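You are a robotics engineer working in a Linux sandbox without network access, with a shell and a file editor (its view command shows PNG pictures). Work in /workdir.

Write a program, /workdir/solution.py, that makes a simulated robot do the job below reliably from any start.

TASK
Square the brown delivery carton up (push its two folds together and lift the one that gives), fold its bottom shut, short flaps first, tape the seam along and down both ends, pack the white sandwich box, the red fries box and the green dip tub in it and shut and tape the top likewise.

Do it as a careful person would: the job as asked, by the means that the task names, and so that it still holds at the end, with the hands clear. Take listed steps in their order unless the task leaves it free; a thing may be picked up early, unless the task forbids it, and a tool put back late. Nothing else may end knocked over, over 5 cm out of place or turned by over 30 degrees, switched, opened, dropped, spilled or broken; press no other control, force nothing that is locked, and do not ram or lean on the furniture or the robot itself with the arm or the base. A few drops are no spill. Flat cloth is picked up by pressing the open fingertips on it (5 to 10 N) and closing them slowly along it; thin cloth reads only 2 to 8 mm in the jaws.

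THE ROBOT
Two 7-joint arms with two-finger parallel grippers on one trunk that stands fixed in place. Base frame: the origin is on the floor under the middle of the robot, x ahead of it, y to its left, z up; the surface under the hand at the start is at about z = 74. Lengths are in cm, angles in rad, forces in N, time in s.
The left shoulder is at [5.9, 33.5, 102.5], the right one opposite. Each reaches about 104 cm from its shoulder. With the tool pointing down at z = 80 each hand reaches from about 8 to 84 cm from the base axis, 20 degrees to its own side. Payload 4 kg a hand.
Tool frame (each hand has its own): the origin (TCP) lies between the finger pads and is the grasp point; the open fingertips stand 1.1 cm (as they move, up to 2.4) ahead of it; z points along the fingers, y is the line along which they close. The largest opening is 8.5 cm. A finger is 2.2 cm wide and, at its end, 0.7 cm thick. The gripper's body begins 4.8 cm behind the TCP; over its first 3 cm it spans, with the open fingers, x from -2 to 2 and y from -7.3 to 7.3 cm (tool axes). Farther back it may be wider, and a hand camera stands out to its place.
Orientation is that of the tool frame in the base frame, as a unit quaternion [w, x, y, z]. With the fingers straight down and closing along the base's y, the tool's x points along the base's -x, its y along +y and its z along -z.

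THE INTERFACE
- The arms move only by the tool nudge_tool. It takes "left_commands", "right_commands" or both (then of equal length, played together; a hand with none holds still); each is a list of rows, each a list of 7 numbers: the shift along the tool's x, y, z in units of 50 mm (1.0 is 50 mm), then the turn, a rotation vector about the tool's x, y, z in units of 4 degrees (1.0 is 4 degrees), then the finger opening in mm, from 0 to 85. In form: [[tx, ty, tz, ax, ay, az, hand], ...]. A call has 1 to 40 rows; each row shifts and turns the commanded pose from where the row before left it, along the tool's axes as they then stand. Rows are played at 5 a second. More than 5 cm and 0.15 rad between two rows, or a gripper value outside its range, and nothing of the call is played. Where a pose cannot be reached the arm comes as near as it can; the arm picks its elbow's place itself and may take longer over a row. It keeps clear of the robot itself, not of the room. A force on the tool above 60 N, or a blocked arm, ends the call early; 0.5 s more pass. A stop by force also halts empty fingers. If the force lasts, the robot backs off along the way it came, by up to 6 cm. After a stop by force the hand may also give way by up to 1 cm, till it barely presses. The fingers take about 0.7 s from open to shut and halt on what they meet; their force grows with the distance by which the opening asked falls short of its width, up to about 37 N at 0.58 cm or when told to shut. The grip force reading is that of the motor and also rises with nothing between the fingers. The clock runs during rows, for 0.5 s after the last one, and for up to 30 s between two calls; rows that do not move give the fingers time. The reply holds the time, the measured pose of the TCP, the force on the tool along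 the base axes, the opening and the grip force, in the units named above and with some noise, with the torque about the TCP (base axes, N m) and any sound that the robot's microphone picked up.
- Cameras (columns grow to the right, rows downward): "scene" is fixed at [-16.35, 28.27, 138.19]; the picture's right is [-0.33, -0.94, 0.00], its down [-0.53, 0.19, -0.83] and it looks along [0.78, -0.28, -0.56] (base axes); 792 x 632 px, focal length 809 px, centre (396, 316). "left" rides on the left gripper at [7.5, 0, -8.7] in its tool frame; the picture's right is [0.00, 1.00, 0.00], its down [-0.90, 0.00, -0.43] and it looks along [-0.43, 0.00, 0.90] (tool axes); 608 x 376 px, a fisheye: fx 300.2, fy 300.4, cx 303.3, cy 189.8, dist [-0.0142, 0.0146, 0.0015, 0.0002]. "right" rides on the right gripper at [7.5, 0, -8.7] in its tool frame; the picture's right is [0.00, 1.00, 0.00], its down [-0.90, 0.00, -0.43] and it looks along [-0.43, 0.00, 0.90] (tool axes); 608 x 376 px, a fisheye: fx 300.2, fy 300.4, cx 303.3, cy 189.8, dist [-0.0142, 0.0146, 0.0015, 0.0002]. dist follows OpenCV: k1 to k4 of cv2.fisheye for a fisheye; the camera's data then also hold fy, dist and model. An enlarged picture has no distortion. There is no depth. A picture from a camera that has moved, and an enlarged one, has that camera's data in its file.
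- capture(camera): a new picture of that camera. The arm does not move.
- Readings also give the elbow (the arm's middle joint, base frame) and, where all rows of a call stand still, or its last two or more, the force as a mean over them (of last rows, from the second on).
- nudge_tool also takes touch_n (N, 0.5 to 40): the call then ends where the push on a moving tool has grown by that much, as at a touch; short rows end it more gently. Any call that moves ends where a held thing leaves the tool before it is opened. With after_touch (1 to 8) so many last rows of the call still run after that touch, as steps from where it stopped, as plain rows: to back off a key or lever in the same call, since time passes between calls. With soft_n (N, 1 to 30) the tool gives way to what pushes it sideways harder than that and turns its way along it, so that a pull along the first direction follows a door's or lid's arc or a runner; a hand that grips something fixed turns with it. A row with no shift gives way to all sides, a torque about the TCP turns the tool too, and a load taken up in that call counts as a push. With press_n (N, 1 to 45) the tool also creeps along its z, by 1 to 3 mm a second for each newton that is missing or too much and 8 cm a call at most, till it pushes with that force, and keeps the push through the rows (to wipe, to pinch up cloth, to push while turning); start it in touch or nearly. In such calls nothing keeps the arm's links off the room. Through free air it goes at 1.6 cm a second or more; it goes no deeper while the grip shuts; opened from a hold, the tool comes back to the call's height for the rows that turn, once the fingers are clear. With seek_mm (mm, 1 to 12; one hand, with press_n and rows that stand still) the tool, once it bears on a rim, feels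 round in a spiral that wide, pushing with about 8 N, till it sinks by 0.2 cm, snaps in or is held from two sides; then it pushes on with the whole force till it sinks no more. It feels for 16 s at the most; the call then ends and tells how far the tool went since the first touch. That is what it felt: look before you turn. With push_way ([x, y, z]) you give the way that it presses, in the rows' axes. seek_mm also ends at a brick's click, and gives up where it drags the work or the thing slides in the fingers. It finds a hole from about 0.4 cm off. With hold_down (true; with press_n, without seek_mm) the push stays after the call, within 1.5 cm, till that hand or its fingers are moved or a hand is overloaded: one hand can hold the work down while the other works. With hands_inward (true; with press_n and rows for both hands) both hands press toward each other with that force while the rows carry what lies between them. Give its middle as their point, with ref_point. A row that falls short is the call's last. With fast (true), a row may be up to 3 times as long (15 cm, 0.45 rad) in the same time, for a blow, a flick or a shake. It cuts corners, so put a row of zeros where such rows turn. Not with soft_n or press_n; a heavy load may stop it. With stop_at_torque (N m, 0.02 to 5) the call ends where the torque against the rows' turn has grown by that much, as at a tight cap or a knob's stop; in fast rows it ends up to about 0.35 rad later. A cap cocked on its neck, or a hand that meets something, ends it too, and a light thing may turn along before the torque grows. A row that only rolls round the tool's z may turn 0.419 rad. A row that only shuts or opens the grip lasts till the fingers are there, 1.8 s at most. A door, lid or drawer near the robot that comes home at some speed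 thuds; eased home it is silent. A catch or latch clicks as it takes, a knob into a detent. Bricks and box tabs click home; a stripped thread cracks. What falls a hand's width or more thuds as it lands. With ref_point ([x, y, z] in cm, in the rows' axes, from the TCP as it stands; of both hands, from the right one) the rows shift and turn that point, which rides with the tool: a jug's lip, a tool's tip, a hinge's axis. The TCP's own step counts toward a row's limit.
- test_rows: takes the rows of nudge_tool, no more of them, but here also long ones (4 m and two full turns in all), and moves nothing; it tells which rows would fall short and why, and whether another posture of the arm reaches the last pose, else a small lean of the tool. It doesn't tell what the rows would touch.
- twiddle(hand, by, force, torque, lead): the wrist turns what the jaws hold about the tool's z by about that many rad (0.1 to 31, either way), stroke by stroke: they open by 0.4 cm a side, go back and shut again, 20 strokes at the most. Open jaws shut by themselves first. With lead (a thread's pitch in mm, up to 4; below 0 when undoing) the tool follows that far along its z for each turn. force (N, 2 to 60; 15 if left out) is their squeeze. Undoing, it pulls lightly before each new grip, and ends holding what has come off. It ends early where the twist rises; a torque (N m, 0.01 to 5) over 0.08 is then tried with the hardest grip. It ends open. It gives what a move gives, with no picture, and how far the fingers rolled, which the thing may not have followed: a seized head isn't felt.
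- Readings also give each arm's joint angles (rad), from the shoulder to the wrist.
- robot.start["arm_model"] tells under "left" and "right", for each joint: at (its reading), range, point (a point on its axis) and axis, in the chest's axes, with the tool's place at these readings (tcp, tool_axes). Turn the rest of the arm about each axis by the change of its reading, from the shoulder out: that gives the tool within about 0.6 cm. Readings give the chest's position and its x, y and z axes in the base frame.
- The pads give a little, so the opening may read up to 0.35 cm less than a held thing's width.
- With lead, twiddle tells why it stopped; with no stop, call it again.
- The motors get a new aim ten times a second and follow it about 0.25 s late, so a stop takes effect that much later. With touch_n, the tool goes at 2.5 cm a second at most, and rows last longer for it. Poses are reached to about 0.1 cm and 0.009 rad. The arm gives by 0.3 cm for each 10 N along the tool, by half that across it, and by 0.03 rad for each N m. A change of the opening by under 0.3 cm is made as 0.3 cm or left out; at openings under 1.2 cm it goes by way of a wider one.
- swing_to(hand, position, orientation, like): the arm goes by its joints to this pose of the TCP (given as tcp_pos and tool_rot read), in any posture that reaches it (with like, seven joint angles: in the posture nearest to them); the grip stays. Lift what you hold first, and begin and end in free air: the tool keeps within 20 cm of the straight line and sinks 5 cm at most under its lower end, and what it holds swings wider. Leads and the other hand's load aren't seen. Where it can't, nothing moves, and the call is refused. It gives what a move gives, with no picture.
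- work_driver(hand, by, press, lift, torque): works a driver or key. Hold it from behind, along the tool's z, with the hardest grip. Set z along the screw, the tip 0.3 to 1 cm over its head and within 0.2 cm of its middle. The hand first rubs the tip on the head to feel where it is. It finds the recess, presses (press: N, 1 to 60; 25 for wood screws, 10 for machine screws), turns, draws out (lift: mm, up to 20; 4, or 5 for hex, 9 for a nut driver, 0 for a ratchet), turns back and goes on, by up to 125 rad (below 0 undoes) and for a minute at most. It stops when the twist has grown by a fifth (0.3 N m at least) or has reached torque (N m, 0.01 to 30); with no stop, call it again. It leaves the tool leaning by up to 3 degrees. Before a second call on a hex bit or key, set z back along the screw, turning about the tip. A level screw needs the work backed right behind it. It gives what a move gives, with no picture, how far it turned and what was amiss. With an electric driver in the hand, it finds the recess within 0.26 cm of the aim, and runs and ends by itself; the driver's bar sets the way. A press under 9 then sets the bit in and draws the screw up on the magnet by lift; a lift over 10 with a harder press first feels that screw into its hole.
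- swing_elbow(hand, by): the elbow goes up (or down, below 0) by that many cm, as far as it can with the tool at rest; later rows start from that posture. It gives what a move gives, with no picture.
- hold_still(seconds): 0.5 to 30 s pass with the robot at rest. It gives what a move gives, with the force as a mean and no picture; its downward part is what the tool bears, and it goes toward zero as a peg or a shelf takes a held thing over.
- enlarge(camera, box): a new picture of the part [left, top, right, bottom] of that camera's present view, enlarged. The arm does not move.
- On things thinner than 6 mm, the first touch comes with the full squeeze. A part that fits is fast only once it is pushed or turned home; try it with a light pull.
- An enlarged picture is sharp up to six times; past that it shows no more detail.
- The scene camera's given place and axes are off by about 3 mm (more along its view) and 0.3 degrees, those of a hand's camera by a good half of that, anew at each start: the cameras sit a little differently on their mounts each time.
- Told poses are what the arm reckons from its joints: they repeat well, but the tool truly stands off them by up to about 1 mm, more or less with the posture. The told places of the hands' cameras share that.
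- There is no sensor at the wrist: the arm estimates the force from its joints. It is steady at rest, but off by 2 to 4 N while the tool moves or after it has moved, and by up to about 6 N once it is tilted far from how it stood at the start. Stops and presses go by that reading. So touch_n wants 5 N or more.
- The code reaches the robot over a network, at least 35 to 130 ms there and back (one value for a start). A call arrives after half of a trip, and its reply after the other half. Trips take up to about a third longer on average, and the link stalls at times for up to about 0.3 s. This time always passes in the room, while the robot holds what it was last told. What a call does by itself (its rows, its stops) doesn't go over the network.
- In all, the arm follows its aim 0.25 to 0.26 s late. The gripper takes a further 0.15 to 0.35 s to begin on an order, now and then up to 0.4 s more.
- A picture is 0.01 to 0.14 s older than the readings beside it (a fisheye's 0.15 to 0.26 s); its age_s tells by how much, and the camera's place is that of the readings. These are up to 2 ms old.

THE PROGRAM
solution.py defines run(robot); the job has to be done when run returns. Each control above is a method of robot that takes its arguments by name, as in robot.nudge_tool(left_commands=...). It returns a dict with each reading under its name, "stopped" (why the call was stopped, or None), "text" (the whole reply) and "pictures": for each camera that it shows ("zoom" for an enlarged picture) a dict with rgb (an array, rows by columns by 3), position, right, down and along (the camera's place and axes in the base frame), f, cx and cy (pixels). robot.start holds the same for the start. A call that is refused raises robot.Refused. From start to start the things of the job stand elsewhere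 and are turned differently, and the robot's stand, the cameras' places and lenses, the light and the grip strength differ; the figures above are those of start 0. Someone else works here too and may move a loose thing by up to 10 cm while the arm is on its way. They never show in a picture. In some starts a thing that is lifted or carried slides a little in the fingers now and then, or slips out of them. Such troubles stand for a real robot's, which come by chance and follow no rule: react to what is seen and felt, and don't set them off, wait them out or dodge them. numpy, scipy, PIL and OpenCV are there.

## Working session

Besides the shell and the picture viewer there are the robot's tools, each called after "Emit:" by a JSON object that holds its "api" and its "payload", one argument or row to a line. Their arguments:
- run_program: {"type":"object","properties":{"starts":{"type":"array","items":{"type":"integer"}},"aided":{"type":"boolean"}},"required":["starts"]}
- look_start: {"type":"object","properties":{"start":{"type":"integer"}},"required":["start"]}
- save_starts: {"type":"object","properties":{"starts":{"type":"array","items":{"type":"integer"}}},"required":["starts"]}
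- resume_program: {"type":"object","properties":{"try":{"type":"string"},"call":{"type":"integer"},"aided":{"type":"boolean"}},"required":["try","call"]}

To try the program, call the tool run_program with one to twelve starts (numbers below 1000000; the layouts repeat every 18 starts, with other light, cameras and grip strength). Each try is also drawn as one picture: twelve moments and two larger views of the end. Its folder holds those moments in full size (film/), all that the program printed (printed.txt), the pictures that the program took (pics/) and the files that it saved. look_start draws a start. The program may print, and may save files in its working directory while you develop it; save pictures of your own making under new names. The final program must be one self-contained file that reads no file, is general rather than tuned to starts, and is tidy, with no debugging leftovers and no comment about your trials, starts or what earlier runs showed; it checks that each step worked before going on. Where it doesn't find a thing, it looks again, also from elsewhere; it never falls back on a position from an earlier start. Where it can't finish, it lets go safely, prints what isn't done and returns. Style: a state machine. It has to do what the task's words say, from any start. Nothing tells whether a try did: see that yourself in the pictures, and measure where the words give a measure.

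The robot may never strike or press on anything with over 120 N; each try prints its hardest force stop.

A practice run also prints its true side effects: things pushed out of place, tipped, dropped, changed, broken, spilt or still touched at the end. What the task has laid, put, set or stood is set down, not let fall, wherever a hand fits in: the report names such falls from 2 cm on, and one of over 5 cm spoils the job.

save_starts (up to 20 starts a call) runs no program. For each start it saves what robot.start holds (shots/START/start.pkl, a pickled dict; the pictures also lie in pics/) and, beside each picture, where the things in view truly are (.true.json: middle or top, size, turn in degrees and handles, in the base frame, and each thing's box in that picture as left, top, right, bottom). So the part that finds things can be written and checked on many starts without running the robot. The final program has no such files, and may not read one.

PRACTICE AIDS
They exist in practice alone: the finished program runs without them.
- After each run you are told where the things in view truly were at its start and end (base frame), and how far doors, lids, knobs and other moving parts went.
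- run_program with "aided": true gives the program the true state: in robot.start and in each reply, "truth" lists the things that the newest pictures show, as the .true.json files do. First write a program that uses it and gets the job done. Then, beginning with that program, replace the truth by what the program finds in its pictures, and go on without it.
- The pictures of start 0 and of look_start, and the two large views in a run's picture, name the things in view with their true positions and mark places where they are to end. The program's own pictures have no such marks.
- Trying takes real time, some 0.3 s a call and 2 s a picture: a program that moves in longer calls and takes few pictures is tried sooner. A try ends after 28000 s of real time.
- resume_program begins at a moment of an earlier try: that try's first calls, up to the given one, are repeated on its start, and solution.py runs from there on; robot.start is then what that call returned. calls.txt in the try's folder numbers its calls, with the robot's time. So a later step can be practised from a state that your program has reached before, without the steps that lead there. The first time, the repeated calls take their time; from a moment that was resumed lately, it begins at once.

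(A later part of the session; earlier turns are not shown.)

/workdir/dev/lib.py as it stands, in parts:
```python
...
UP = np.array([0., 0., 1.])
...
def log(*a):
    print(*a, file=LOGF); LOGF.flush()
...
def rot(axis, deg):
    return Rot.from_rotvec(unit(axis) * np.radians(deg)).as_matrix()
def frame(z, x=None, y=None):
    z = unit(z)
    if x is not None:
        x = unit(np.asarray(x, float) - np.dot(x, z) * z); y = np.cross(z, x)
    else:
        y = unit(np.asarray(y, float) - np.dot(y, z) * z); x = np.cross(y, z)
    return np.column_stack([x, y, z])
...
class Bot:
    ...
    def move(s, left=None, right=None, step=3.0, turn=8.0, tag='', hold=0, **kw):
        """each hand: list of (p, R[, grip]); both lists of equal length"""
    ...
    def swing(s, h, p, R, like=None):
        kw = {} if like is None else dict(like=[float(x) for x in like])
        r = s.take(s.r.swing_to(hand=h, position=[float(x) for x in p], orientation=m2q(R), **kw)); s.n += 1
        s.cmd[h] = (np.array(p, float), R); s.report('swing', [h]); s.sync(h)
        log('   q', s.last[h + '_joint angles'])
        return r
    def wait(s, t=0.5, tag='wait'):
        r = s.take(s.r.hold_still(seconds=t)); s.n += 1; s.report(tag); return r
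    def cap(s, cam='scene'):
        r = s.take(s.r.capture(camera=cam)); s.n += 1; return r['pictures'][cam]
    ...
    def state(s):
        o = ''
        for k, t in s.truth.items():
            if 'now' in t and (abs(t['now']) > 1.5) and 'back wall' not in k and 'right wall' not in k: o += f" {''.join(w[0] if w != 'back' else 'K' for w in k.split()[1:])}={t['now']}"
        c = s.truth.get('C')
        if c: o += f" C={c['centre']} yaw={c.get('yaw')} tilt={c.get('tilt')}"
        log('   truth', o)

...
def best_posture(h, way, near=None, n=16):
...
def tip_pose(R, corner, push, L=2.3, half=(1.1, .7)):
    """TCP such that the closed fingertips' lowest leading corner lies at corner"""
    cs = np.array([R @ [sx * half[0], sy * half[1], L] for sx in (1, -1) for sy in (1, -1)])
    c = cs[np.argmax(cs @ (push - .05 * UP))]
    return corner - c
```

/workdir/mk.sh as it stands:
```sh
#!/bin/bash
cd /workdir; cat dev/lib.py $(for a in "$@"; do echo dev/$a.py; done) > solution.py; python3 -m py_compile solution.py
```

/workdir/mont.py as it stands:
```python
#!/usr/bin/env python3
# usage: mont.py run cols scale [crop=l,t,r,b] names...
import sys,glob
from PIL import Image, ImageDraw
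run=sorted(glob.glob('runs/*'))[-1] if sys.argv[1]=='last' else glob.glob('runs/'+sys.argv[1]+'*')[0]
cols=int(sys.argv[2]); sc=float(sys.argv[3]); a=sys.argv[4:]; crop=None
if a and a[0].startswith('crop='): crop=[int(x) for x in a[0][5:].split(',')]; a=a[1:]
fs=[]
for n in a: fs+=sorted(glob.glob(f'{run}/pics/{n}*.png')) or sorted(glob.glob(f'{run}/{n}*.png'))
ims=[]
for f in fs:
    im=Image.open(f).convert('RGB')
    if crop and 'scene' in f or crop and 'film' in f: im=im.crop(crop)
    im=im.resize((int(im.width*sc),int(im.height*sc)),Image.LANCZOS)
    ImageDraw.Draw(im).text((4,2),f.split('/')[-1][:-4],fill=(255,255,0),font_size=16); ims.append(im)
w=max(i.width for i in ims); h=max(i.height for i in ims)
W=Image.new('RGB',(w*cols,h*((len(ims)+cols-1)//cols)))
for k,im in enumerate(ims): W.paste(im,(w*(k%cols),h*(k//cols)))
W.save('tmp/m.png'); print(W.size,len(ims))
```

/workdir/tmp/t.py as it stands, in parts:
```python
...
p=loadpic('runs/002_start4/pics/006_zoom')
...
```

View /workdir/start0/pics/000_scene.png

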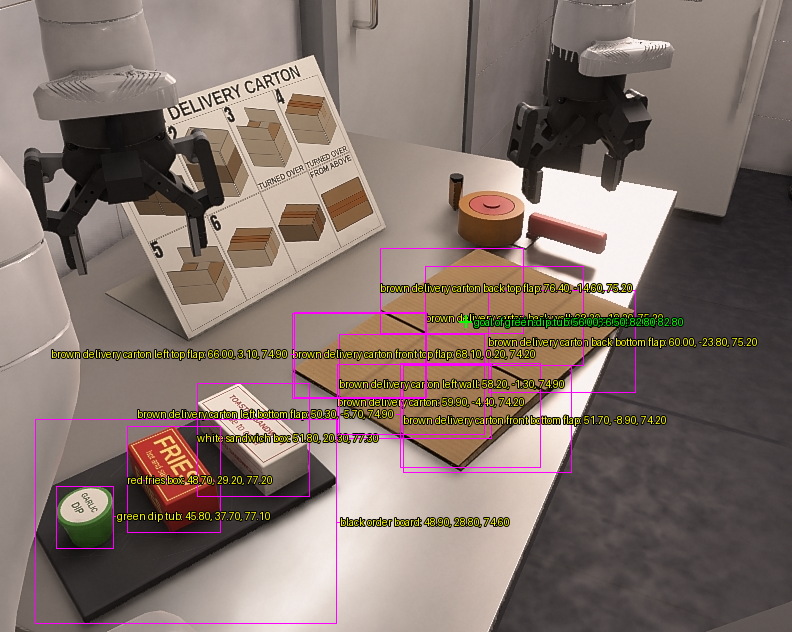

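```bash
cd /workdir; cat shots/12/pics/*scene*.true.json 2>/dev/null | python3 -c "
import json,sys
d=json.load(sys.stdin)
for t in (d if isinstance(d,list) else d.get('things',d)): print(t)
"; ls shots/12 shots/12/pics; ls runs/008_start12 runs/008_start12/film; cat runs/008_start12/log.txt
```

```text
{'name': 'brown delivery carton', 'centre': [58.5, -17.5, 74.2], 'size': [24.0, 10.1, 0.4], 'yaw': -90.0, 'tilt': 0, 'foot_top_z': [74.0, 74.3]}
{'name': 'white sandwich box', 'centre': [61.9, 16.9, 77.3], 'size': [13.5, 5.6, 4.3], 'yaw': 70.0, 'tilt': 0, 'foot_top_z': [75.2, 79.5], 'box': [344, 139, 394, 209]}
{'name': 'brown delivery carton inside', 'top': [54.0, -17.5, 82.8], 'size': [22.8, 15.8], 'yaw': -90.0}
{'name': 'red fries box', 'centre': [70.8, 13.4, 77.2], 'size': [10.5, 5.4, 4.0], 'yaw': 65.0, 'tilt': 0, 'foot_top_z': [75.2, 79.2], 'box': [404, 151, 451, 212]}
{'name': 'green dip tub', 'centre': [79.1, 10.1, 77.1], 'size': [5.2, 5.2, 3.8], 'yaw': 68.0, 'tilt': 0, 'foot_top_z': [75.2, 79.0], 'box': [468, 169, 501, 205]}
{'name': 'brown delivery carton back bottom flap', 'centre': [49.1, -34.5, 75.2], 'handles': [[45.6, -38.4, 75.2]], 'moves': 'turns', 'axis': [0.0, -1.0, 0.0], 'pivot': [53.4, -34.5, 75.2], 'now': 0.0, 'shut_open': [90.0, 0.0], 'box': [281, 369, 379, 554]}
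{'name': 'brown delivery carton right bottom flap', 'centre': [49.5, -38.0, 74.5], 'handles': [[46.0, -35.3, 74.4]], 'moves': 'turns', 'axis': [0.0, 1.0, -0.03], 'pivot': [53.8, -38.0, 74.5], 'now': -0.0, 'shut_open': [90.0, 0.0], 'box': [299, 541, 379, 556]}
{'name': 'brown delivery carton back wall', 'centre': [58.5, -34.5, 75.2], 'moves': 'turns', 'axis': [-1.0, 0.0, 0.0], 'pivot': [58.5, -46.5, 75.0], 'now': 178.0, 'shut_open': [90.0, 0.0], 'box': [349, 356, 479, 544]}
{'name': 'brown delivery carton front bottom flap', 'centre': [49.1, -17.5, 74.2], 'handles': [[45.6, -13.6, 74.2]], 'moves': 'turns', 'axis': [0.0, 1.0, 0.0], 'pivot': [53.4, -17.5, 74.2], 'now': 0.0, 'shut_open': [90.0, 0.0], 'box': [274, 292, 349, 378]}
{'name': 'brown delivery carton right wall', 'centre': [58.5, -38.0, 74.5], 'moves': 'turns', 'axis': [-1.0, 0.0, 0.0], 'pivot': [58.5, -29.5, 74.3], 'now': 2.0, 'shut_open': [90.0, 0.0], 'box': [383, 529, 474, 545]}
{'name': 'brown delivery carton left bottom flap', 'centre': [49.5, -14.0, 74.9], 'handles': [[46.0, -16.7, 75.0]], 'moves': 'turns', 'axis': [0.0, -1.0, 0.03], 'pivot': [53.8, -14.0, 74.9], 'now': 0.0, 'shut_open': [90.0, 0.0], 'box': [277, 283, 353, 375]}
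{'name': 'black order board', 'centre': [70.3, 13.6, 74.6], 'size': [18.0, 28.0, 1.2], 'yaw': 68.0, 'tilt': 0, 'foot_top_z': [74.0, 75.2], 'box': [327, 153, 515, 240]}
{'name': 'brown delivery carton left wall', 'centre': [58.5, -14.0, 74.9], 'moves': 'turns', 'axis': [-1.0, 0.0, 0.0], 'pivot': [58.5, -22.5, 75.0], 'now': 2.0, 'shut_open': [90.0, 0.0], 'box': [337, 274, 427, 366]}
{'name': 'brown delivery carton back top flap', 'centre': [67.9, -34.5, 75.2], 'handles': [[71.4, -34.5, 75.2]], 'moves': 'turns', 'axis': [0.0, 1.0, 0.0], 'pivot': [63.6, -34.5, 75.2], 'now': 0.0, 'shut_open': [90.0, 0.0], 'box': [430, 350, 556, 524]}
{'name': 'brown delivery carton right top flap', 'centre': [67.5, -38.0, 74.5], 'handles': [[71.0, -38.0, 74.5]], 'moves': 'turns', 'axis': [0.0, -1.0, 0.03], 'pivot': [63.2, -38.0, 74.5], 'now': -0.0, 'shut_open': [90.0, 0.0], 'box': [478, 513, 552, 526]}
{'name': 'brown delivery carton front top flap', 'centre': [67.9, -17.5, 74.2], 'handles': [[71.4, -17.5, 74.2]], 'moves': 'turns', 'axis': [0.0, -1.0, 0.0], 'pivot': [63.6, -17.5, 74.2], 'now': 0.0, 'shut_open': [90.0, 0.0], 'box': [429, 270, 493, 358]}
shots/12:
pics
start.pkl

shots/12/pics:
000_left.json
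000_left.png
000_left.true.json
000_right.json
000_right.png
000_right.true.json
000_scene.json
000_scene.png
000_scene.true.json
runs/008_start12:
calls.txt
film
film.png
log.txt
pics
printed.txt
solution.py

runs/008_start12/film:
00_0s.png
01_12s.png
02_12s.png
03_20s.png
04_28s.png
05_36s.png
06_36s.png
07_36s.png
08_42s.png
09_42s.png
10_42s.png
11_42s.png
plan left (np.float64(0.38842229112455773), array([ 0.19,  0.71, -0.78,  1.52,  0.92,  0.77, -1.26]), np.float64(0.00031263543499464113), np.float64(0.7870869117143533), array([ 0.46,  0.91, -0.07,  1.74,  1.06, -0.28, -1.48]))
[1] swing |l p(-14.2 0.1 20.4) e(-0.0 0.0 0.0) a0 F(0.7 -2.4 1.3) M(0.09 -0.02 0.38) w8.51
   q [0.209, 0.696, -0.742, 1.511, 0.876, 0.757, -1.227]
plan right (np.float64(0.45163098161619736), array([-1.14,  0.83, -1.11,  1.74,  0.71,  0.66, -0.13]), np.float64(6.209724604468384e-05), np.float64(0.6692973548984142), array([-1.07,  0.91, -1.25,  1.76,  0.5 ,  0.65, -0.08]))
[2] swing |r p(31.1 0.1 16.5) e(-0.0 0.0 0.0) a0 F(-1.0 -2.9 1.0) M(0.16 -0.26 -0.30) w8.51
   q [-1.117, 0.805, -1.066, 1.737, 0.656, 0.639, -0.086]
[3]  |l p(-14.1 0.0 2.7) e(0.0 -0.1 -0.1) a0 F(-0.8 -1.7 -0.3) M(0.33 -0.00 0.48) w0.0 |r p(31.1 0.0 3.2) e(-0.0 -0.0 -0.1) a0 F(-1.0 -2.3 0.3) M(0.34 -0.21 -0.25) w0.0
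[4]  |l p(-13.2 0.2 2.8) e(-0.2 0.1 -0.0) a0 F(-4.2 -1.6 1.4) M(0.20 -0.03 0.27) w0.0 |r p(29.8 0.0 3.2) e(0.3 -0.0 -0.1) a0 F(3.0 -1.7 0.0) M(0.36 -0.12 -0.33) w0.0
   truth  lw=2.0 C=[58.6, -17.3, 74.2] yaw=-90.0 tilt=0
[5]  |l p(-13.7 0.3 2.7) e(-0.7 0.2 -0.1) a1 F(-9.7 -4.0 0.9) M(0.76 0.11 0.23) w0.0 |r p(28.8 0.0 8.6) e(0.7 -0.1 0.0) a1 F(9.1 -3.4 1.5) M(0.42 -0.43 -0.35) w0.0
   truth  lw=2.0 C=[58.6, -16.7, 75.7] yaw=-90.0 tilt=8
[6]  |l p(-13.0 0.2 2.7) e(-0.4 0.1 -0.1) a1 F(-6.4 -0.7 0.1) M(0.11 -0.14 0.08) w0.0 |r p(27.1 0.1 12.4) e(0.2 -0.0 0.0) a0 F(2.5 -2.2 2.6) M(0.14 -0.45 -0.39) w0.0
   truth  lw=35.3 C=[58.6, -17.7, 74.2] yaw=-90.0 tilt=0
[7]  |l p(-11.8 0.3 2.8) e(-0.2 0.1 -0.0) a1 F(-4.1 -1.6 0.6) M(0.04 0.10 0.29) w0.0 |r p(22.4 0.1 18.0) e(0.0 -0.1 0.1) a0 F(1.4 -3.9 3.2) M(0.40 -0.27 -0.40) w0.0
   truth  lw=64.9 C=[58.6, -19.4, 74.2] yaw=-90.0 tilt=0
[8]  |l p(-11.0 0.4 2.8) e(-0.3 0.0 -0.0) a1 F(-7.2 -2.4 -0.5) M(0.04 -0.51 0.04) w0.0 |r p(16.9 0.3 19.5) e(0.2 0.1 0.2) a0 F(5.1 -2.2 5.2) M(0.33 -0.03 -0.38) w0.0
   truth  lw=89.9 C=[58.6, -20.7, 74.2] yaw=-90.0 tilt=0
[10]  |r p(18.8 0.2 19.8) e(0.1 -0.0 -0.0) a0 F(-0.3 -4.9 -0.6) M(0.46 -0.06 -0.33) w0.0
   truth  lw=84.1 C=[58.5, -21.0, 74.4] yaw=-90.0 tilt=1
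[11]  |r p(21.8 0.2 19.8) e(0.1 -0.1 -0.0) a0 F(0.1 -2.8 0.4) M(0.22 -0.28 -0.45) w0.0
   truth  lw=71.3 C=[58.5, -20.8, 74.8] yaw=-90.0 tilt=3
[12]  |r p(25.7 0.2 19.8) e(0.0 -0.1 -0.0) a0 F(-1.1 -2.5 0.4) M(0.24 -0.14 -0.47) w0.0
   truth  lw=24.1 C=[58.5, -20.8, 74.2] yaw=-90.0 tilt=0
[13] wait |l p(-10.6 0.3 2.8) e(-0.0 -0.1 0.0) a1 F(-1.0 -0.5 -0.1) M(0.04 0.07 0.17) w0.0 |r p(25.7 0.2 19.8) e(0.0 -0.1 -0.0) a0 F(-1.1 -2.7 0.4) M(0.25 -0.15 -0.48) w0.0
   truth  lw=24.1 C=[58.5, -20.8, 74.2] yaw=-90.0 tilt=0
```

```bash
cd /workdir; cat > dev/exp6.py <<'E'
def go(b, h, way):
    s = best_posture(h, way, np.array(b.last[h + '_joint angles'])); log('plan', h, s and s[2:4])
    b.swing(h, *way[0][:2], like=s[1])
def run(robot):
    b = Bot(robot)
    c = b.truth['C']; O = np.array(c['centre']); O[2] = 74.
    a = np.radians(c['yaw']); u = np.array([np.cos(a), np.sin(a), 0]); v = np.cross(UP, u)
    b.org = O; b.basis = np.column_stack([u, v, UP])
    P = lambda x, y, z: O + x * u + y * v + z * UP
    over = abs(O[0] - 58.5) < .2 and abs(O[1] + 17.5) < .2
    def L(x, z, t):
        R = rot(u, 25) @ rot(v, -t) @ frame(-UP, x=v); return (tip_pose(R, P(x, 0, z), u), R, 0)
    def Rr(x, z, t):
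        R = rot(u, 25) @ rot(v, t) @ frame(-UP, x=v); return (tip_pose(R, P(x, 0, z), -u), R, 0)
    t0 = 10
    ths = list(range(15, 91, 5))
    sh = lambda t: 5 * np.clip((t - 25) / 65, 0, 1)
    pre = lambda t: np.interp(t, [15, 30, 50, 90], [1.2, .9, .3, .0])
    cs = lambda t: (np.cos(np.radians(t)), np.sin(np.radians(t)))
    lw = [L(-12 + sh(t) + .2, np.interp(t, [40, 90], [.45, .9]), np.interp(t, [15, 40, 90], [14, 16, 32])) for t in ths]
    rw = [Rr(12 + sh(t) + 17 * cs(t)[0] - pre(t), .35 + 17 * cs(t)[1], np.interp(t, [15, 90], [t0, 28])) for t in ths]
    go(b, 'left', [L(-13, 18, 12), L(-13, .4, 12)] + lw); go(b, 'right', [Rr(30, 14, t0), Rr(30, .9, t0)] + rw)
    b.move(left=[L(-13, 3, 12), L(-13, .42, 12)], right=[Rr(30, 3, t0), Rr(30, .9, t0)], step=2)
    b.move(left=L(-11.8, .42, 12), right=Rr(28.4, .9, t0), step=.3); b.state()
    b.move(left=lw[:2], right=rw[:2], step=.5); b.state()
    b.move(left=lw[2:5], right=rw[2:5], step=.8); b.state()
    b.move(left=lw[5:11], right=rw[5:11], step=.8); b.state()
    b.move(left=lw[11:], right=rw[11:], step=.8); b.state()
    if over:
        def both(t, off=0):
            c, s = cs(t)
            return dict(left=L(-7 + 4 * c - .4 * s, .4 + 4 * s + .4 * c, np.interp(t, [90, 135], [45, 70])), right=Rr(17 + 14 * c + .4 * s + off, .4 + 14 * s - .4 * c, np.interp(t, [60, 90, 135], [50, 35, 20])))
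        b.move(right=Rr(18.5, 17, 35), step=.5); b.move(right=Rr(18.5, 14.4, 35), step=.5); b.state()
        for t in (90, 100, 110, 120, 130, 135):
            b.move(**both(t), step=.6, hold=3, tag=str(t)); b.state()
        b.cap(); b.wait(10); b.state()
        for t in (125, 115, 105, 95, 85, 75, 65, 55, 45):
            b.move(right=both(t)['right'], step=.6, hold=3, tag=str(t)); b.state()
        b.move(right=(b.cmd['right'][0] + 6 * u, None)); b.state(); b.cap(); b.wait(10); b.state()
    else:
        b.move(right=[Rr(17.2, 18.2, 20), Rr(15, 17.6, 15)], step=.5); b.state()
        b.move(right=Rr(15, 17.2, 15), step=.3, hold=3); b.state()
        b.move(left=L(-9, 4, 32), step=1); b.state(); b.cap()
        t = b.truth['C left bottom flap']; H = np.array(t['pivot']); log(t)
        R = frame(.55 * u + .6 * v - .6 * UP, x=UP)
        def F(ph, r=6.):
            c, s = cs(ph); d = -v * c + u * s; n = u * c + v * s
            return (tip_pose(R, H + r * d - .2 * n, n), R, 0)
        b.move(left=[(F(-25)[0] - 5 * u + 3 * UP, R), F(-25)], step=2); b.state()
        last = -20
        for top in (45, 90, 110, 135):
            b.move(left=[F(p) for p in np.arange(last, top + 1, 5)], step=.8, hold=3, tag=f'to {top}'); b.state(); b.cap()
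            b.move(left=[F(p) for p in np.arange(top, -1, -5)], step=.8, hold=3); b.state()
            last = 0
        b.cap(); b.wait(10); b.state()
E
./mk.sh exp6
```

```text
(no output)
```

Emit:
{"api": "run_program", "payload": {
  "starts": [12,14],
  "aided": true
}}

```text
start 12: the program ran to its end; ended at 94 s after 30 calls; force stops 0; side effects: none; picture: runs/009_start12/film.png
truly, at the start (base frame, cm): brown delivery carton middle [58.5, -17.5, 74.2], turned -90.0 degrees; white sandwich box middle [61.9, 16.9, 77.3], turned 70.0 degrees; brown delivery carton inside top [54.0, -17.5, 82.8], turned -90.0 degrees; red fries box middle [70.8, 13.4, 77.2], turned 65.0 degrees; green dip tub middle [79.1, 10.1, 77.1], turned 68.0 degrees; brown delivery carton back bottom flap middle [49.1, -34.5, 75.2], turned to 0.0 degrees (shut 90.0, open 0.0); brown delivery carton right bottom flap middle [49.5, -38.0, 74.5], turned to -0.0 degrees (shut 90.0, open 0.0); brown delivery carton back wall middle [58.5, -34.5, 75.2], turned to 178.0 degrees (shut 90.0, open 0.0); brown delivery carton front bottom flap middle [49.1, -17.5, 74.2], turned to 0.0 degrees (shut 90.0, open 0.0); brown delivery carton right wall middle [58.5, -38.0, 74.5], turned to 2.0 degrees (shut 90.0, open 0.0); brown delivery carton left bottom flap middle [49.5, -14.0, 74.9], turned to 0.0 degrees (shut 90.0, open 0.0); black order board middle [70.3, 13.6, 74.6], turned 68.0 degrees; brown delivery carton left wall middle [58.5, -14.0, 74.9], turned to 2.0 degrees (shut 90.0, open 0.0); brown delivery carton back top flap middle [67.9, -34.5, 75.2], turned to 0.0 degrees (shut 90.0, open 0.0); brown delivery carton right top flap middle [67.5, -38.0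, 74.5], turned to -0.0 degrees (shut 90.0, open 0.0); brown delivery carton front top flap middle [67.9, -17.5, 74.2], turned to 0.0 degrees (shut 90.0, open 0.0)
truly, at the end (base frame, cm): brown delivery carton middle [58.6, -22.4, 74.2], turned -89.0 degrees; white sandwich box middle [62.0, 17.0, 77.3], turned 70.0 degrees; brown delivery carton inside top [54.2, -22.4, 82.8], turned -89.0 degrees; red fries box middle [70.8, 13.4, 77.2], turned 65.0 degrees; green dip tub middle [79.1, 10.1, 77.1], turned 68.0 degrees; brown delivery carton left wall middle [58.5, -9.6, 82.8], turned to 94.1 degrees (shut 90.0, open 0.0); brown delivery carton left top flap middle [67.5, -9.5, 82.8], turned to -0.0 degrees (shut 90.0, open 0.0); red tape gun middle [62.5, -59.0, 76.9], turned 0.0 degrees; brown delivery carton left bottom flap middle [49.5, -9.6, 82.8], turned to -0.0 degrees (shut 90.0, open 0.0); brown delivery carton right wall middle [58.7, -33.9, 82.9], turned to 94.1 degrees (shut 90.0, open 0.0); brown delivery carton front top flap middle [68.0, -22.3, 74.2], turned to 0.0 degrees (shut 90.0, open 0.0); brown delivery carton front bottom flap middle [49.2, -22.4, 74.2], turned to 0.1 degrees (shut 90.0, open 0.0); brown delivery carton right top flap middle [67.7, -33.8, 82.8], turned to 0.0 degrees (shut 90.0, open 0.0); brown delivery carton right bottom flap middle [49.7, -34.0, 82.8], turned to 0.0 degrees (shut 90.0, open 0.0); brown delivery carton back wall middle [58.6, -21.1, 91.5], turned to 85.9 degrees (shut 90.0, open 0.0); black order board middle [70.3, 13.6, 74.6], turned 68.0 degrees
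truly, parts that move: brown delivery carton back bottom flap turns from 90 (shut) to 0 (open) degrees: 0 at the start, 0 to 0 on the way, 0 at the end; brown delivery carton right bottom flap turns from 90 (shut) to 0 (open) degrees: -0 at the start, -0 to -0 on the way, 0 at the end; brown delivery carton back wall turns from 90 (shut) to 0 (open) degrees: 178 at the start, 45 to 178 on the way, 85.9 at the end; brown delivery carton front bottom flap turns from 90 (shut) to 0 (open) degrees: 0 at the start, 0 to 0.1 on the way, 0.1 at the end; brown delivery carton right wall turns from 90 (shut) to 0 (open) degrees: 2 at the start, 2 to 135 on the way, 94.1 at the end; brown delivery carton left bottom flap turns from 90 (shut) to 0 (open) degrees: 0 at the start, 0 to 0 on the way, -0 at the end; brown delivery carton left wall turns from 90 (shut) to 0 (open) degrees: 2 at the start, 2 to 135 on the way, 94.1 at the end; brown delivery carton back top flap turns from 90 (shut) to 0 (open) degrees: 0 at the start, 0 to 0 on the way, 0 at the end

start 14: the program ran to its end; ended at 104 s after 27 calls; force stops 0; side effects: order carton back is still touched; picture: runs/009_start14/film.png
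truly, at the start (base frame, cm): brown delivery carton middle [63.5, -22.5, 74.2], turned -90.0 degrees; white sandwich box middle [79.0, 22.5, 77.3], turned 2.0 degrees; brown delivery carton inside top [59.0, -22.5, 82.8], turned -90.0 degrees; red fries box middle [79.0, 13.0, 77.2], turned -3.0 degrees; green dip tub middle [79.0, 4.0, 77.1], turned 0.0 degrees; brown delivery carton back bottom flap middle [54.1, -39.5, 75.2], turned to 0.0 degrees (shut 90.0, open 0.0); brown delivery carton back wall middle [63.5, -39.5, 75.2], turned to 178.0 degrees (shut 90.0, open 0.0); brown delivery carton front bottom flap middle [54.1, -22.5, 74.2], turned to 0.0 degrees (shut 90.0, open 0.0); brown delivery carton back top flap middle [72.9, -39.5, 75.2], turned to 0.0 degrees (shut 90.0, open 0.0); brown delivery carton left bottom flap middle [54.5, -19.0, 74.9], turned to 0.0 degrees (shut 90.0, open 0.0); brown delivery carton left wall middle [63.5, -19.0, 74.9], turned to 2.0 degrees (shut 90.0, open 0.0); brown delivery carton front top flap middle [72.9, -22.5, 74.2], turned to 0.0 degrees (shut 90.0, open 0.0); brown delivery carton left top flap middle [72.5, -19.0, 74.9], turned to 0.0 degrees (shut 90.0, open 0.0); red tape gun middle [67.5, -64.0, 76.9], turned 0.0 degrees; black order board middle [79.0, 13.5, 74.6], turned 0.0 degrees
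truly, at the end (base frame, cm): brown delivery carton middle [64.9, -37.5, 74.2], turned -89.0 degrees; white sandwich box middle [79.0, 22.5, 77.3], turned 2.0 degrees; brown delivery carton inside top [60.4, -37.5, 82.8], turned -89.0 degrees; red fries box middle [79.0, 13.0, 77.2], turned -3.0 degrees; green dip tub middle [79.0, 4.0, 77.1], turned 0.0 degrees; brown delivery carton back wall middle [64.8, -32.4, 90.8], turned to 72.7 degrees (shut 90.0, open 0.0); brown delivery carton back bottom flap middle [55.4, -32.5, 90.8], turned to -0.7 degrees (shut 90.0, open 0.0); brown delivery carton left bottom flap middle [55.7, -23.0, 82.5], turned to 1.4 degrees (shut 90.0, open 0.0); brown delivery carton back top flap middle [74.2, -32.2, 90.8], turned to 0.0 degrees (shut 90.0, open 0.0); brown delivery carton right wall middle [65.1, -47.1, 82.5], turned to 107.3 degrees (shut 90.0, open 0.0); brown delivery carton right bottom flap middle [56.1, -47.2, 82.5], turned to 0.0 degrees (shut 90.0, open 0.0); brown delivery carton left wall middle [64.7, -22.7, 82.4], turned to 107.3 degrees (shut 90.0, open 0.0); brown delivery carton right top flap middle [74.0, -46.9, 82.5], turned to 0.0 degrees (shut 90.0, open 0.0); brown delivery carton front bottom flap middle [55.5, -37.6, 74.2], turned to 0.5 degrees (shut 90.0, open 0.0); brown delivery carton left top flap middle [73.6, -22.6, 82.4], turned to -0.0 degrees (shut 90.0, open 0.0); brown delivery carton front top flap middle [74.3, -37.3, 74.3], turned to 1.1 degrees (shut 90.0, open 0.0)
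truly, parts that move: brown delivery carton back bottom flap turns from 90 (shut) to 0 (open) degrees: 0 at the start, -3.9 to 0 on the way, -0.7 at the end; brown delivery carton back wall turns from 90 (shut) to 0 (open) degrees: 178 at the start, 60.2 to 178 on the way, 72.7 at the end; brown delivery carton front bottom flap turns from 90 (shut) to 0 (open) degrees: 0 at the start, 0 to 0.6 on the way, 0.5 at the end; brown delivery carton back top flap turns from 90 (shut) to 0 (open) degrees: 0 at the start, 0 to 0 on the way, 0 at the end; brown delivery carton left bottom flap turns from 90 (shut) to 0 (open) degrees: 0 at the start, 0 to 11 on the way, 1.4 at the end; brown delivery carton left wall turns from 90 (shut) to 0 (open) degrees: 2 at the start, 2 to 119.8 on the way, 107.3 at the end; brown delivery carton front top flap turns from 90 (shut) to 0 (open) degrees: 0 at the start, 0 to 1.1 on the way, 1.1 at the end; brown delivery carton left top flap turns from 90 (shut) to 0 (open) degrees: 0 at the start, 0 to 0 on the way, -0 at the end
```

```bash
cd /workdir; cat > lg.sh <<'E'
#!/bin/bash
# compact log view: lg.sh runprefix [from-line-pattern]
sed -e 's/ M([^)]*)//g' -e 's/ a[01] / /g' -e 's/ w0.0//g' runs/$1*/log.txt | awk '/^   truth/{sub(/^   truth /,""); printf " =>%s", $0; next} {printf "\n%s", $0} END{print ""}' | sed -n "${2:-1},${3:-\$}p" | cut -c1-${W:-230}
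E
chmod +x lg.sh; ./lg.sh 009_start12 12; ./lg.sh 009_start14 12
```

```text
[7]  |l p(-10.4 0.3 2.9) e(-0.1 0.1 0.1) F(-5.1 -0.8 1.8) |r p(23.6 0.2 18.0) e(0.0 -0.0 0.1) F(1.2 -3.4 1.0) => lw=65.1 C=[58.5, -20.6, 74.2] yaw=-90.0 tilt=0
[8]  |l p(-8.9 0.4 3.0) e(-0.2 0.1 0.2) F(-7.9 -2.6 1.0) |r p(19.0 0.3 19.6) e(0.3 -0.0 0.2) F(5.9 -2.5 2.5) => lw=90.2 C=[58.6, -22.8, 74.2] yaw=-90.0 tilt=0
[9]  |r p(20.4 0.3 18.9) e(-0.0 -0.1 0.1) F(-0.6 -3.9 -0.5)
[10]  |r p(20.5 0.4 16.2) e(0.1 -0.0 0.0) F(0.9 -2.8 1.4) => lw=87.4 C=[58.6, -23.0, 74.2] yaw=-90.0 tilt=0
[11] 90 |l p(-9.5 0.6 6.0) e(0.0 0.0 0.1) F(0.2 0.5 -1.1) |r p(19.3 0.4 16.3) e(0.0 0.0 0.1) F(1.5 -3.7 1.4) => lw=88.7 C=[58.5, -22.3, 74.2] yaw=-89.0 tilt=0
[12] 100 |l p(-10.3 0.6 5.6) e(-0.0 0.0 0.1) F(-0.3 0.5 -1.2) |r p(16.8 0.3 16.3) e(0.0 -0.0 0.1) F(1.7 -1.1 1.8) => lw=98.6 C=[58.5, -22.4, 74.2] yaw=-89.0 tilt=0
[13] 110 |l p(-11.1 0.7 5.2) e(-0.0 -0.0 0.1) F(-0.6 -0.9 -2.2) |r p(14.4 0.2 15.8) e(0.1 -0.1 0.1) F(2.4 -3.5 1.7) => lw=109.2 C=[58.5, -22.6, 74.3] yaw=-89.0 tilt=0
[14] 120 |l p(-11.7 0.8 4.6) e(-0.0 0.0 0.1) F(-1.8 -0.1 -2.1) |r p(12.0 0.2 14.9) e(0.0 -0.0 0.1) F(0.8 -3.7 0.6) => lw=120.7 C=[58.6, -22.9, 74.4] yaw=-89.0 tilt=0
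[15] 130 |l p(-12.5 1.0 4.0) e(-0.2 0.1 0.1) F(-3.5 -0.5 -0.5) |r p(10.1 0.3 13.8) e(0.3 0.1 0.2) F(3.8 -1.6 2.0) => lw=128.5 C=[58.7, -22.6, 74.3] yaw=-89.0 tilt=1
[16] 135 |l p(-12.7 1.0 3.9) e(-0.1 0.0 0.4) F(-4.0 -1.0 2.6) |r p(9.3 0.3 13.1) e(0.5 0.1 0.3) F(6.5 0.2 3.3) => lw=135.0 C=[58.7, -22.8, 74.7] yaw=-89.0 tilt=3
[18] wait |l p(-12.7 1.0 3.9) e(-0.2 0.1 0.4) F(-4.3 -0.7 2.3) |r p(9.2 0.3 13.1) e(0.4 0.1 0.3) F(6.1 -0.2 3.6) => lw=135.0 C=[58.7, -22.7, 74.7] yaw=-89.0 tilt=3
[19] 125 |r p(10.9 0.2 14.3) e(-0.0 -0.0 0.0) F(-3.1 -4.0 0.4) => lw=124.0 C=[58.6, -22.4, 74.2] yaw=-89.0 tilt=0
[20] 115 |r p(13.1 0.3 15.4) e(-0.0 0.0 0.1) F(-0.9 -1.8 2.5) => lw=113.6 C=[58.6, -22.4, 74.2] yaw=-89.0 tilt=0
[21] 105 |r p(15.5 0.3 16.0) e(-0.0 0.0 0.0) F(0.6 -1.4 1.6) => lw=103.6 C=[58.6, -22.4, 74.2] yaw=-89.0 tilt=0
[22] 95 |r p(18.0 0.4 16.3) e(-0.1 0.0 0.1) F(-1.5 -1.6 3.0) => lw=94.1 C=[58.6, -22.4, 74.2] yaw=-89.0 tilt=0
[23] 85 |r p(20.5 0.4 16.1) e(-0.0 -0.0 0.0) F(-0.8 -3.5 1.2) => lw=94.1 C=[58.6, -22.4, 74.2] yaw=-89.0 tilt=0
[24] 75 |r p(23.0 0.5 15.4) e(-0.0 -0.0 0.0) F(-1.6 -2.2 2.3) => lw=94.1 C=[58.6, -22.4, 74.2] yaw=-89.0 tilt=0
[25] 65 |r p(25.4 0.6 14.4) e(-0.0 0.0 0.1) F(-1.2 -1.3 1.7) => lw=94.1 C=[58.6, -22.4, 74.2] yaw=-89.0 tilt=0
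[26] 55 |r p(27.5 0.6 13.0) e(-0.1 0.0 0.1) F(-0.2 -1.5 2.9) => lw=94.1 C=[58.6, -22.4, 74.2] yaw=-89.0 tilt=0
[27] 45 |r p(29.4 0.6 11.3) e(-0.0 -0.0 -0.0) F(0.2 -3.2 2.9) => lw=94.1 C=[58.6, -22.4, 74.2] yaw=-89.0 tilt=0
[28]  |r p(35.4 0.5 11.3) e(-0.0 -0.1 0.0) F(-0.5 -2.4 0.5) => lw=94.1 C=[58.6, -22.4, 74.2] yaw=-89.0 tilt=0
[30] wait |l p(-12.4 0.9 3.7) e(0.1 -0.0 0.2) F(1.6 0.2 2.6) |r p(35.4 0.6 11.4) e(-0.0 -0.0 0.0) F(-0.2 -2.5 0.7) => lw=94.1 C=[58.6, -22.4, 74.2] yaw=-89.0 tilt=0
[7]  |l p(-10.5 0.3 3.0) e(-0.2 0.1 0.3) F(-5.2 -0.1 2.9) |r p(23.6 0.2 18.0) e(0.0 -0.0 0.0) F(4.2 -0.1 1.1) => lw=64.7 C=[63.6, -25.6, 74.2] yaw=-90.0 tilt=0
[8]  |l p(-9.0 0.4 3.0) e(-0.4 0.1 0.2) F(-6.7 -0.9 0.0) |r p(19.0 0.2 19.5) e(0.3 -0.0 0.1) F(6.2 -0.0 5.0) => lw=89.8 C=[63.5, -27.8, 74.2] yaw=-90.0 tilt=0
[9]  |r p(16.5 0.1 19.9) e(0.2 -0.1 -0.0) F(3.4 1.3 0.7) => lw=108.1 C=[63.4, -31.5, 74.8] yaw=-90.0 tilt=1
[10]  |r p(16.4 0.1 19.4) e(0.1 -0.0 -0.1) F(2.6 1.2 1.5) => lw=110.2 C=[63.4, -31.7, 74.7] yaw=-90.0 tilt=0
[11]  |l p(-10.7 0.3 6.1) e(0.1 -0.0 0.2) F(0.9 0.8 -0.9) => lw=101.5 C=[63.4, -29.0, 74.2] yaw=-90.0 tilt=0
{'name': 'brown delivery carton left bottom flap', 'centre': [54.4, -15.1, 82.7], 'handles': [[50.9, -14.6, 85.3]], 'moves': 'turns', 'axis': [0.0, 0.2, 0.98], 'pivot': [58.7, -15.1, 82.7], 'now': 0.0, 'shut_open': [90.0, 0.0]}
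[13]  |l p(-12.2 -11.5 9.3) e(0.1 -0.0 0.1) F(-0.4 -0.2 -1.4) => lw=101.4 C=[63.4, -28.9, 74.2] yaw=-90.0 tilt=0
[14] to 45 |l p(-5.6 -10.7 9.2) e(-0.1 -0.1 -0.0) F(-3.1 -1.6 -3.3) => Kbf=-3.9 lbf=11.0 lw=119.8 C=[63.4, -35.6, 75.6] yaw=-93.0 tilt=5
[16]  |l p(-9.7 -12.2 9.3) e(0.1 -0.0 0.2) F(0.9 -0.0 0.2) => lw=105.0 C=[63.6, -30.1, 74.2] yaw=-88.0 tilt=0
[17] to 90 |l p(-2.5 -7.4 9.3) e(0.1 -0.0 0.1) F(0.3 -1.5 -1.4) => lw=107.8 C=[64.9, -37.5, 74.2] yaw=-89.0 tilt=0
[19]  |l p(-9.7 -12.2 9.3) e(0.1 -0.0 0.1) F(1.3 -0.7 -1.5) => lw=107.8 C=[64.9, -37.5, 74.2] yaw=-89.0 tilt=0
[20] to 110 |l p(-2.8 -5.3 9.3) e(0.0 -0.0 0.1) F(0.4 -1.1 -0.4) => lbf=1.8 lw=107.7 C=[64.9, -37.5, 74.2] yaw=-89.0 tilt=0
[22]  |l p(-9.7 -12.2 9.3) e(0.1 -0.0 0.1) F(1.2 0.6 0.5) => lw=107.7 C=[64.9, -37.5, 74.2] yaw=-89.0 tilt=0
[23] to 135 |l p(-3.3 -2.0 11.1) e(-0.0 0.0 0.1) F(-0.8 -0.9 -1.1) => lbf=3.3 lw=107.3 C=[64.9, -37.5, 74.2] yaw=-89.0 tilt=0
[25]  |l p(-9.7 -12.2 9.3) e(0.1 -0.0 0.2) F(1.3 -0.0 -1.7) => lw=107.3 C=[64.9, -37.5, 74.2] yaw=-89.0 tilt=0
[27] wait |l p(-9.7 -12.2 9.3) e(0.1 -0.0 0.2) F(1.3 -0.0 -1.7) |r p(16.3 0.1 19.5) e(0.0 -0.1 0.0) F(0.2 0.2 2.8) => lw=107.3 C=[64.9, -37.5, 74.2] yaw=-89.0 tilt=0
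```

```bash
cd /workdir
ls runs/005_start14/pics runs/006_start14/pics | grep png; ./mont.py 005_start14 2 1 003 004 005 006
```

```text
000_left.png
000_right.png
000_scene.png
003_right.png
004_zoom.png
006_right.png
010_right.png
012_right.png
015_right.png
018_right.png
026_left.png
030_left.png
035_left.png
038_left.png
040_scene.png
041_zoom.png
043_left.png
046_zoom.png
047_left.png
049_left.png
052_left.png
054_left.png
056_left.png
057_zoom.png
058_right.png
061_zoom.png
062_left.png
(1216, 1216) 3
```

View /workdir/tmp/m.png

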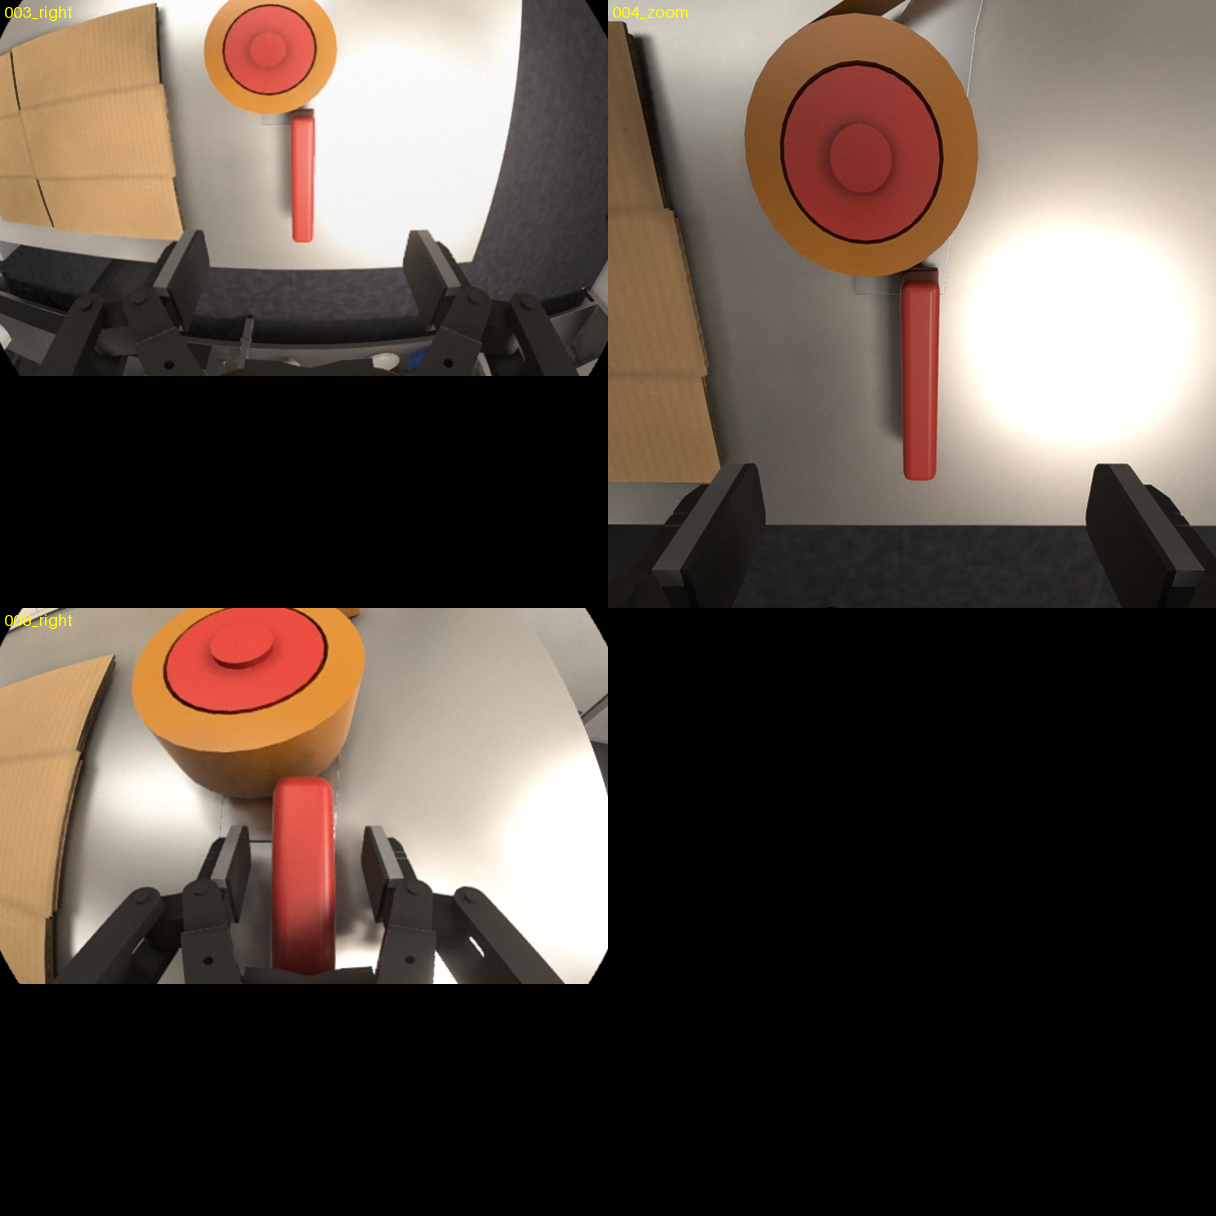

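```bash
cd /workdir; ./mont.py 006_start14 3 .75 026 030 035 041 046 049
```

```text
(1782, 948) 6
```

View /workdir/tmp/m.png

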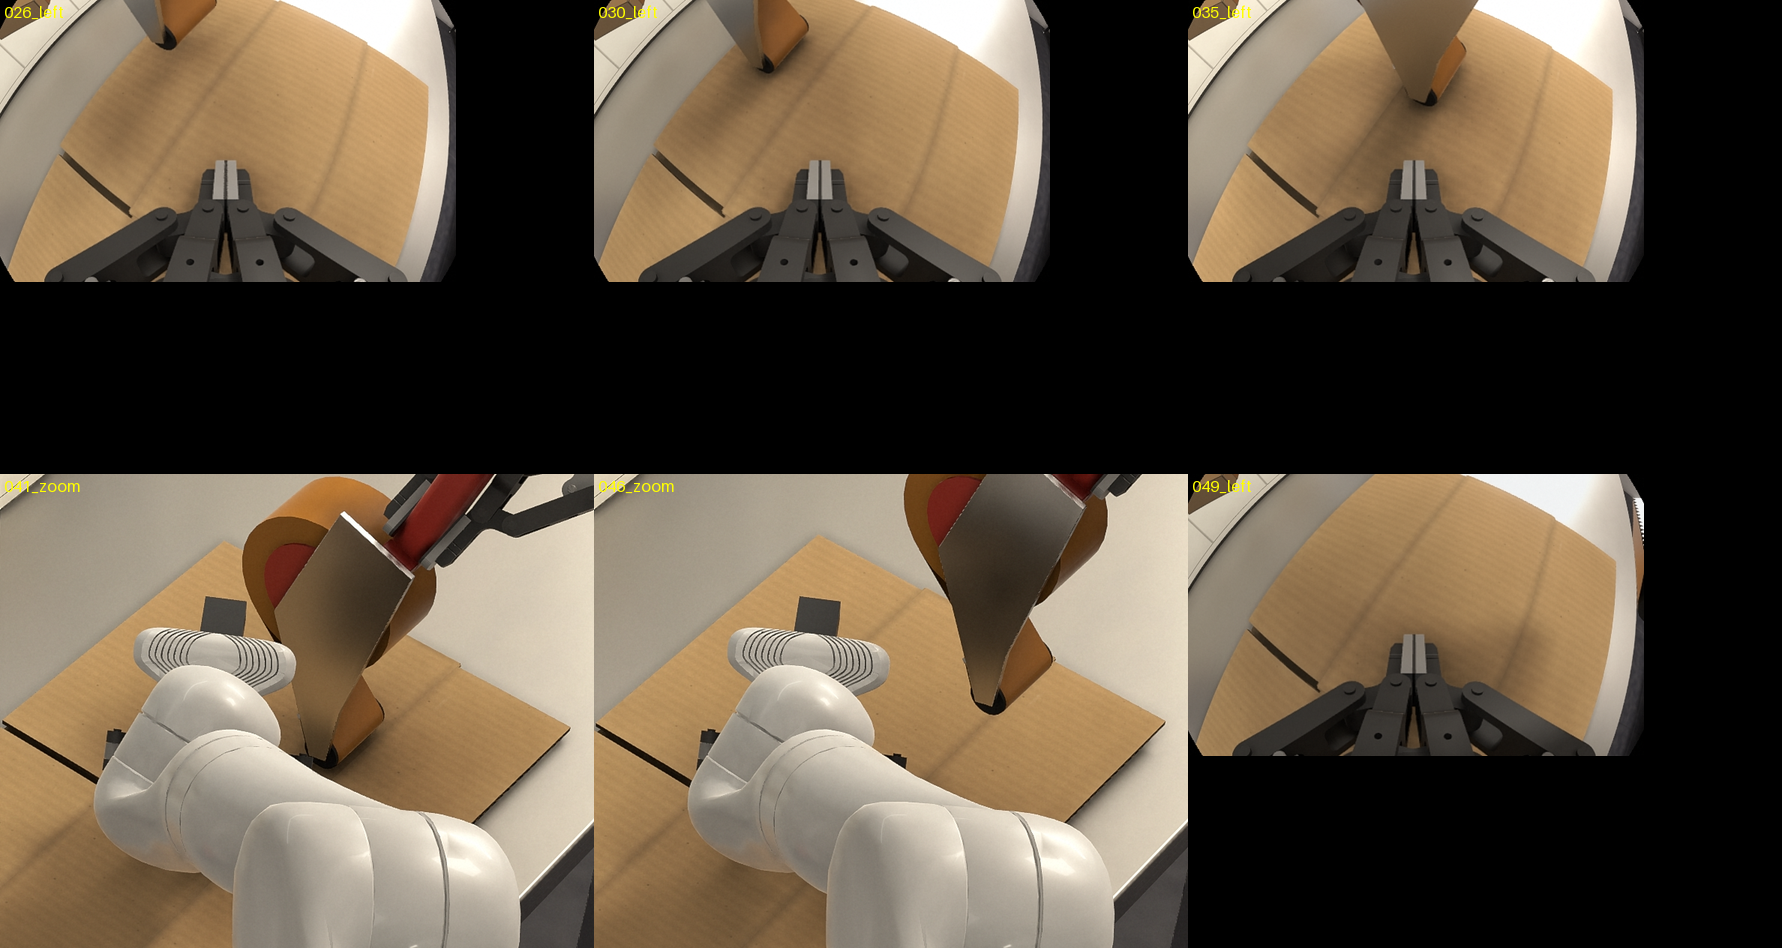

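```bash
cd /workdir; cat > tmp/lay.py <<'E'
import json,glob,numpy as np,cv2
L={}
for s in range(18):
    T={}
    for f in glob.glob(f'shots/{s}/pics/*.true.json'):
        d=json.load(open(f))
        for t in (d if isinstance(d,list) else d.get('things',d)): T[t['name']]=t
    L[s]={k:v for k,v in T.items() if 'flap' not in k and 'wall' not in k}
json.dump(L,open('dev/layouts.json','w'))
print(set(k for s in L for k in L[s]))
ims=[]
for s in range(18):
    im=np.full((300,300,3),255,np.uint8); px=lambda p:(int(130-p[1]*2.),int(290-p[0]*2.2))
    def box(c,sz,yaw,col):
        a=np.radians(yaw);u=np.array([np.cos(a),np.sin(a)]);v=np.array([-u[1],u[0]])
        cv2.polylines(im,[np.array([px(np.array(c[:2])+i*u*sz[0]/2+j*v*sz[1]/2) for i,j in((1,1),(1,-1),(-1,-1),(-1,1))])],True,col,1)
    for k,t in L[s].items():
        if k=='brown delivery carton':
            a=np.radians(t['yaw']);box(np.array(t['centre'][:2])+8.5*np.array([np.cos(a),np.sin(a)]),(41,27),t['yaw'],(0,100,200))
        elif 'centre' in t and 'size' in t: box(t['centre'],t['size'],t['yaw'],(0,0,255) if 'gun' in k else (0,0,0))
    for y in(33.5,-33.5): cv2.circle(im,px((6,y)),3,(255,0,0),-1); cv2.ellipse(im,px((6,y)),(140,154),0,0,360,(255,200,200),1)
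    cv2.putText(im,str(s),(5,20),0,.7,(0,0,0),2); ims.append(im)
cv2.imwrite('tmp/m.png',np.vstack([np.hstack(ims[i:i+6]) for i in(0,6,12)]))
for s in (0,12): print({k:(v.get('centre'),v.get('size'),v.get('yaw'),v.get('foot_top_z')) for k,v in L[s].items() if 'leaf' in k or 'gun' in k or 'sheet' in k or 'card' in k})
E
python3 tmp/lay.py
```

```text
{'red fries box', 'black order board', 'white sandwich box', 'brown delivery carton', 'red tape gun', 'carton leaflet', 'green dip tub', 'brown delivery carton inside'}
{}
{}
```

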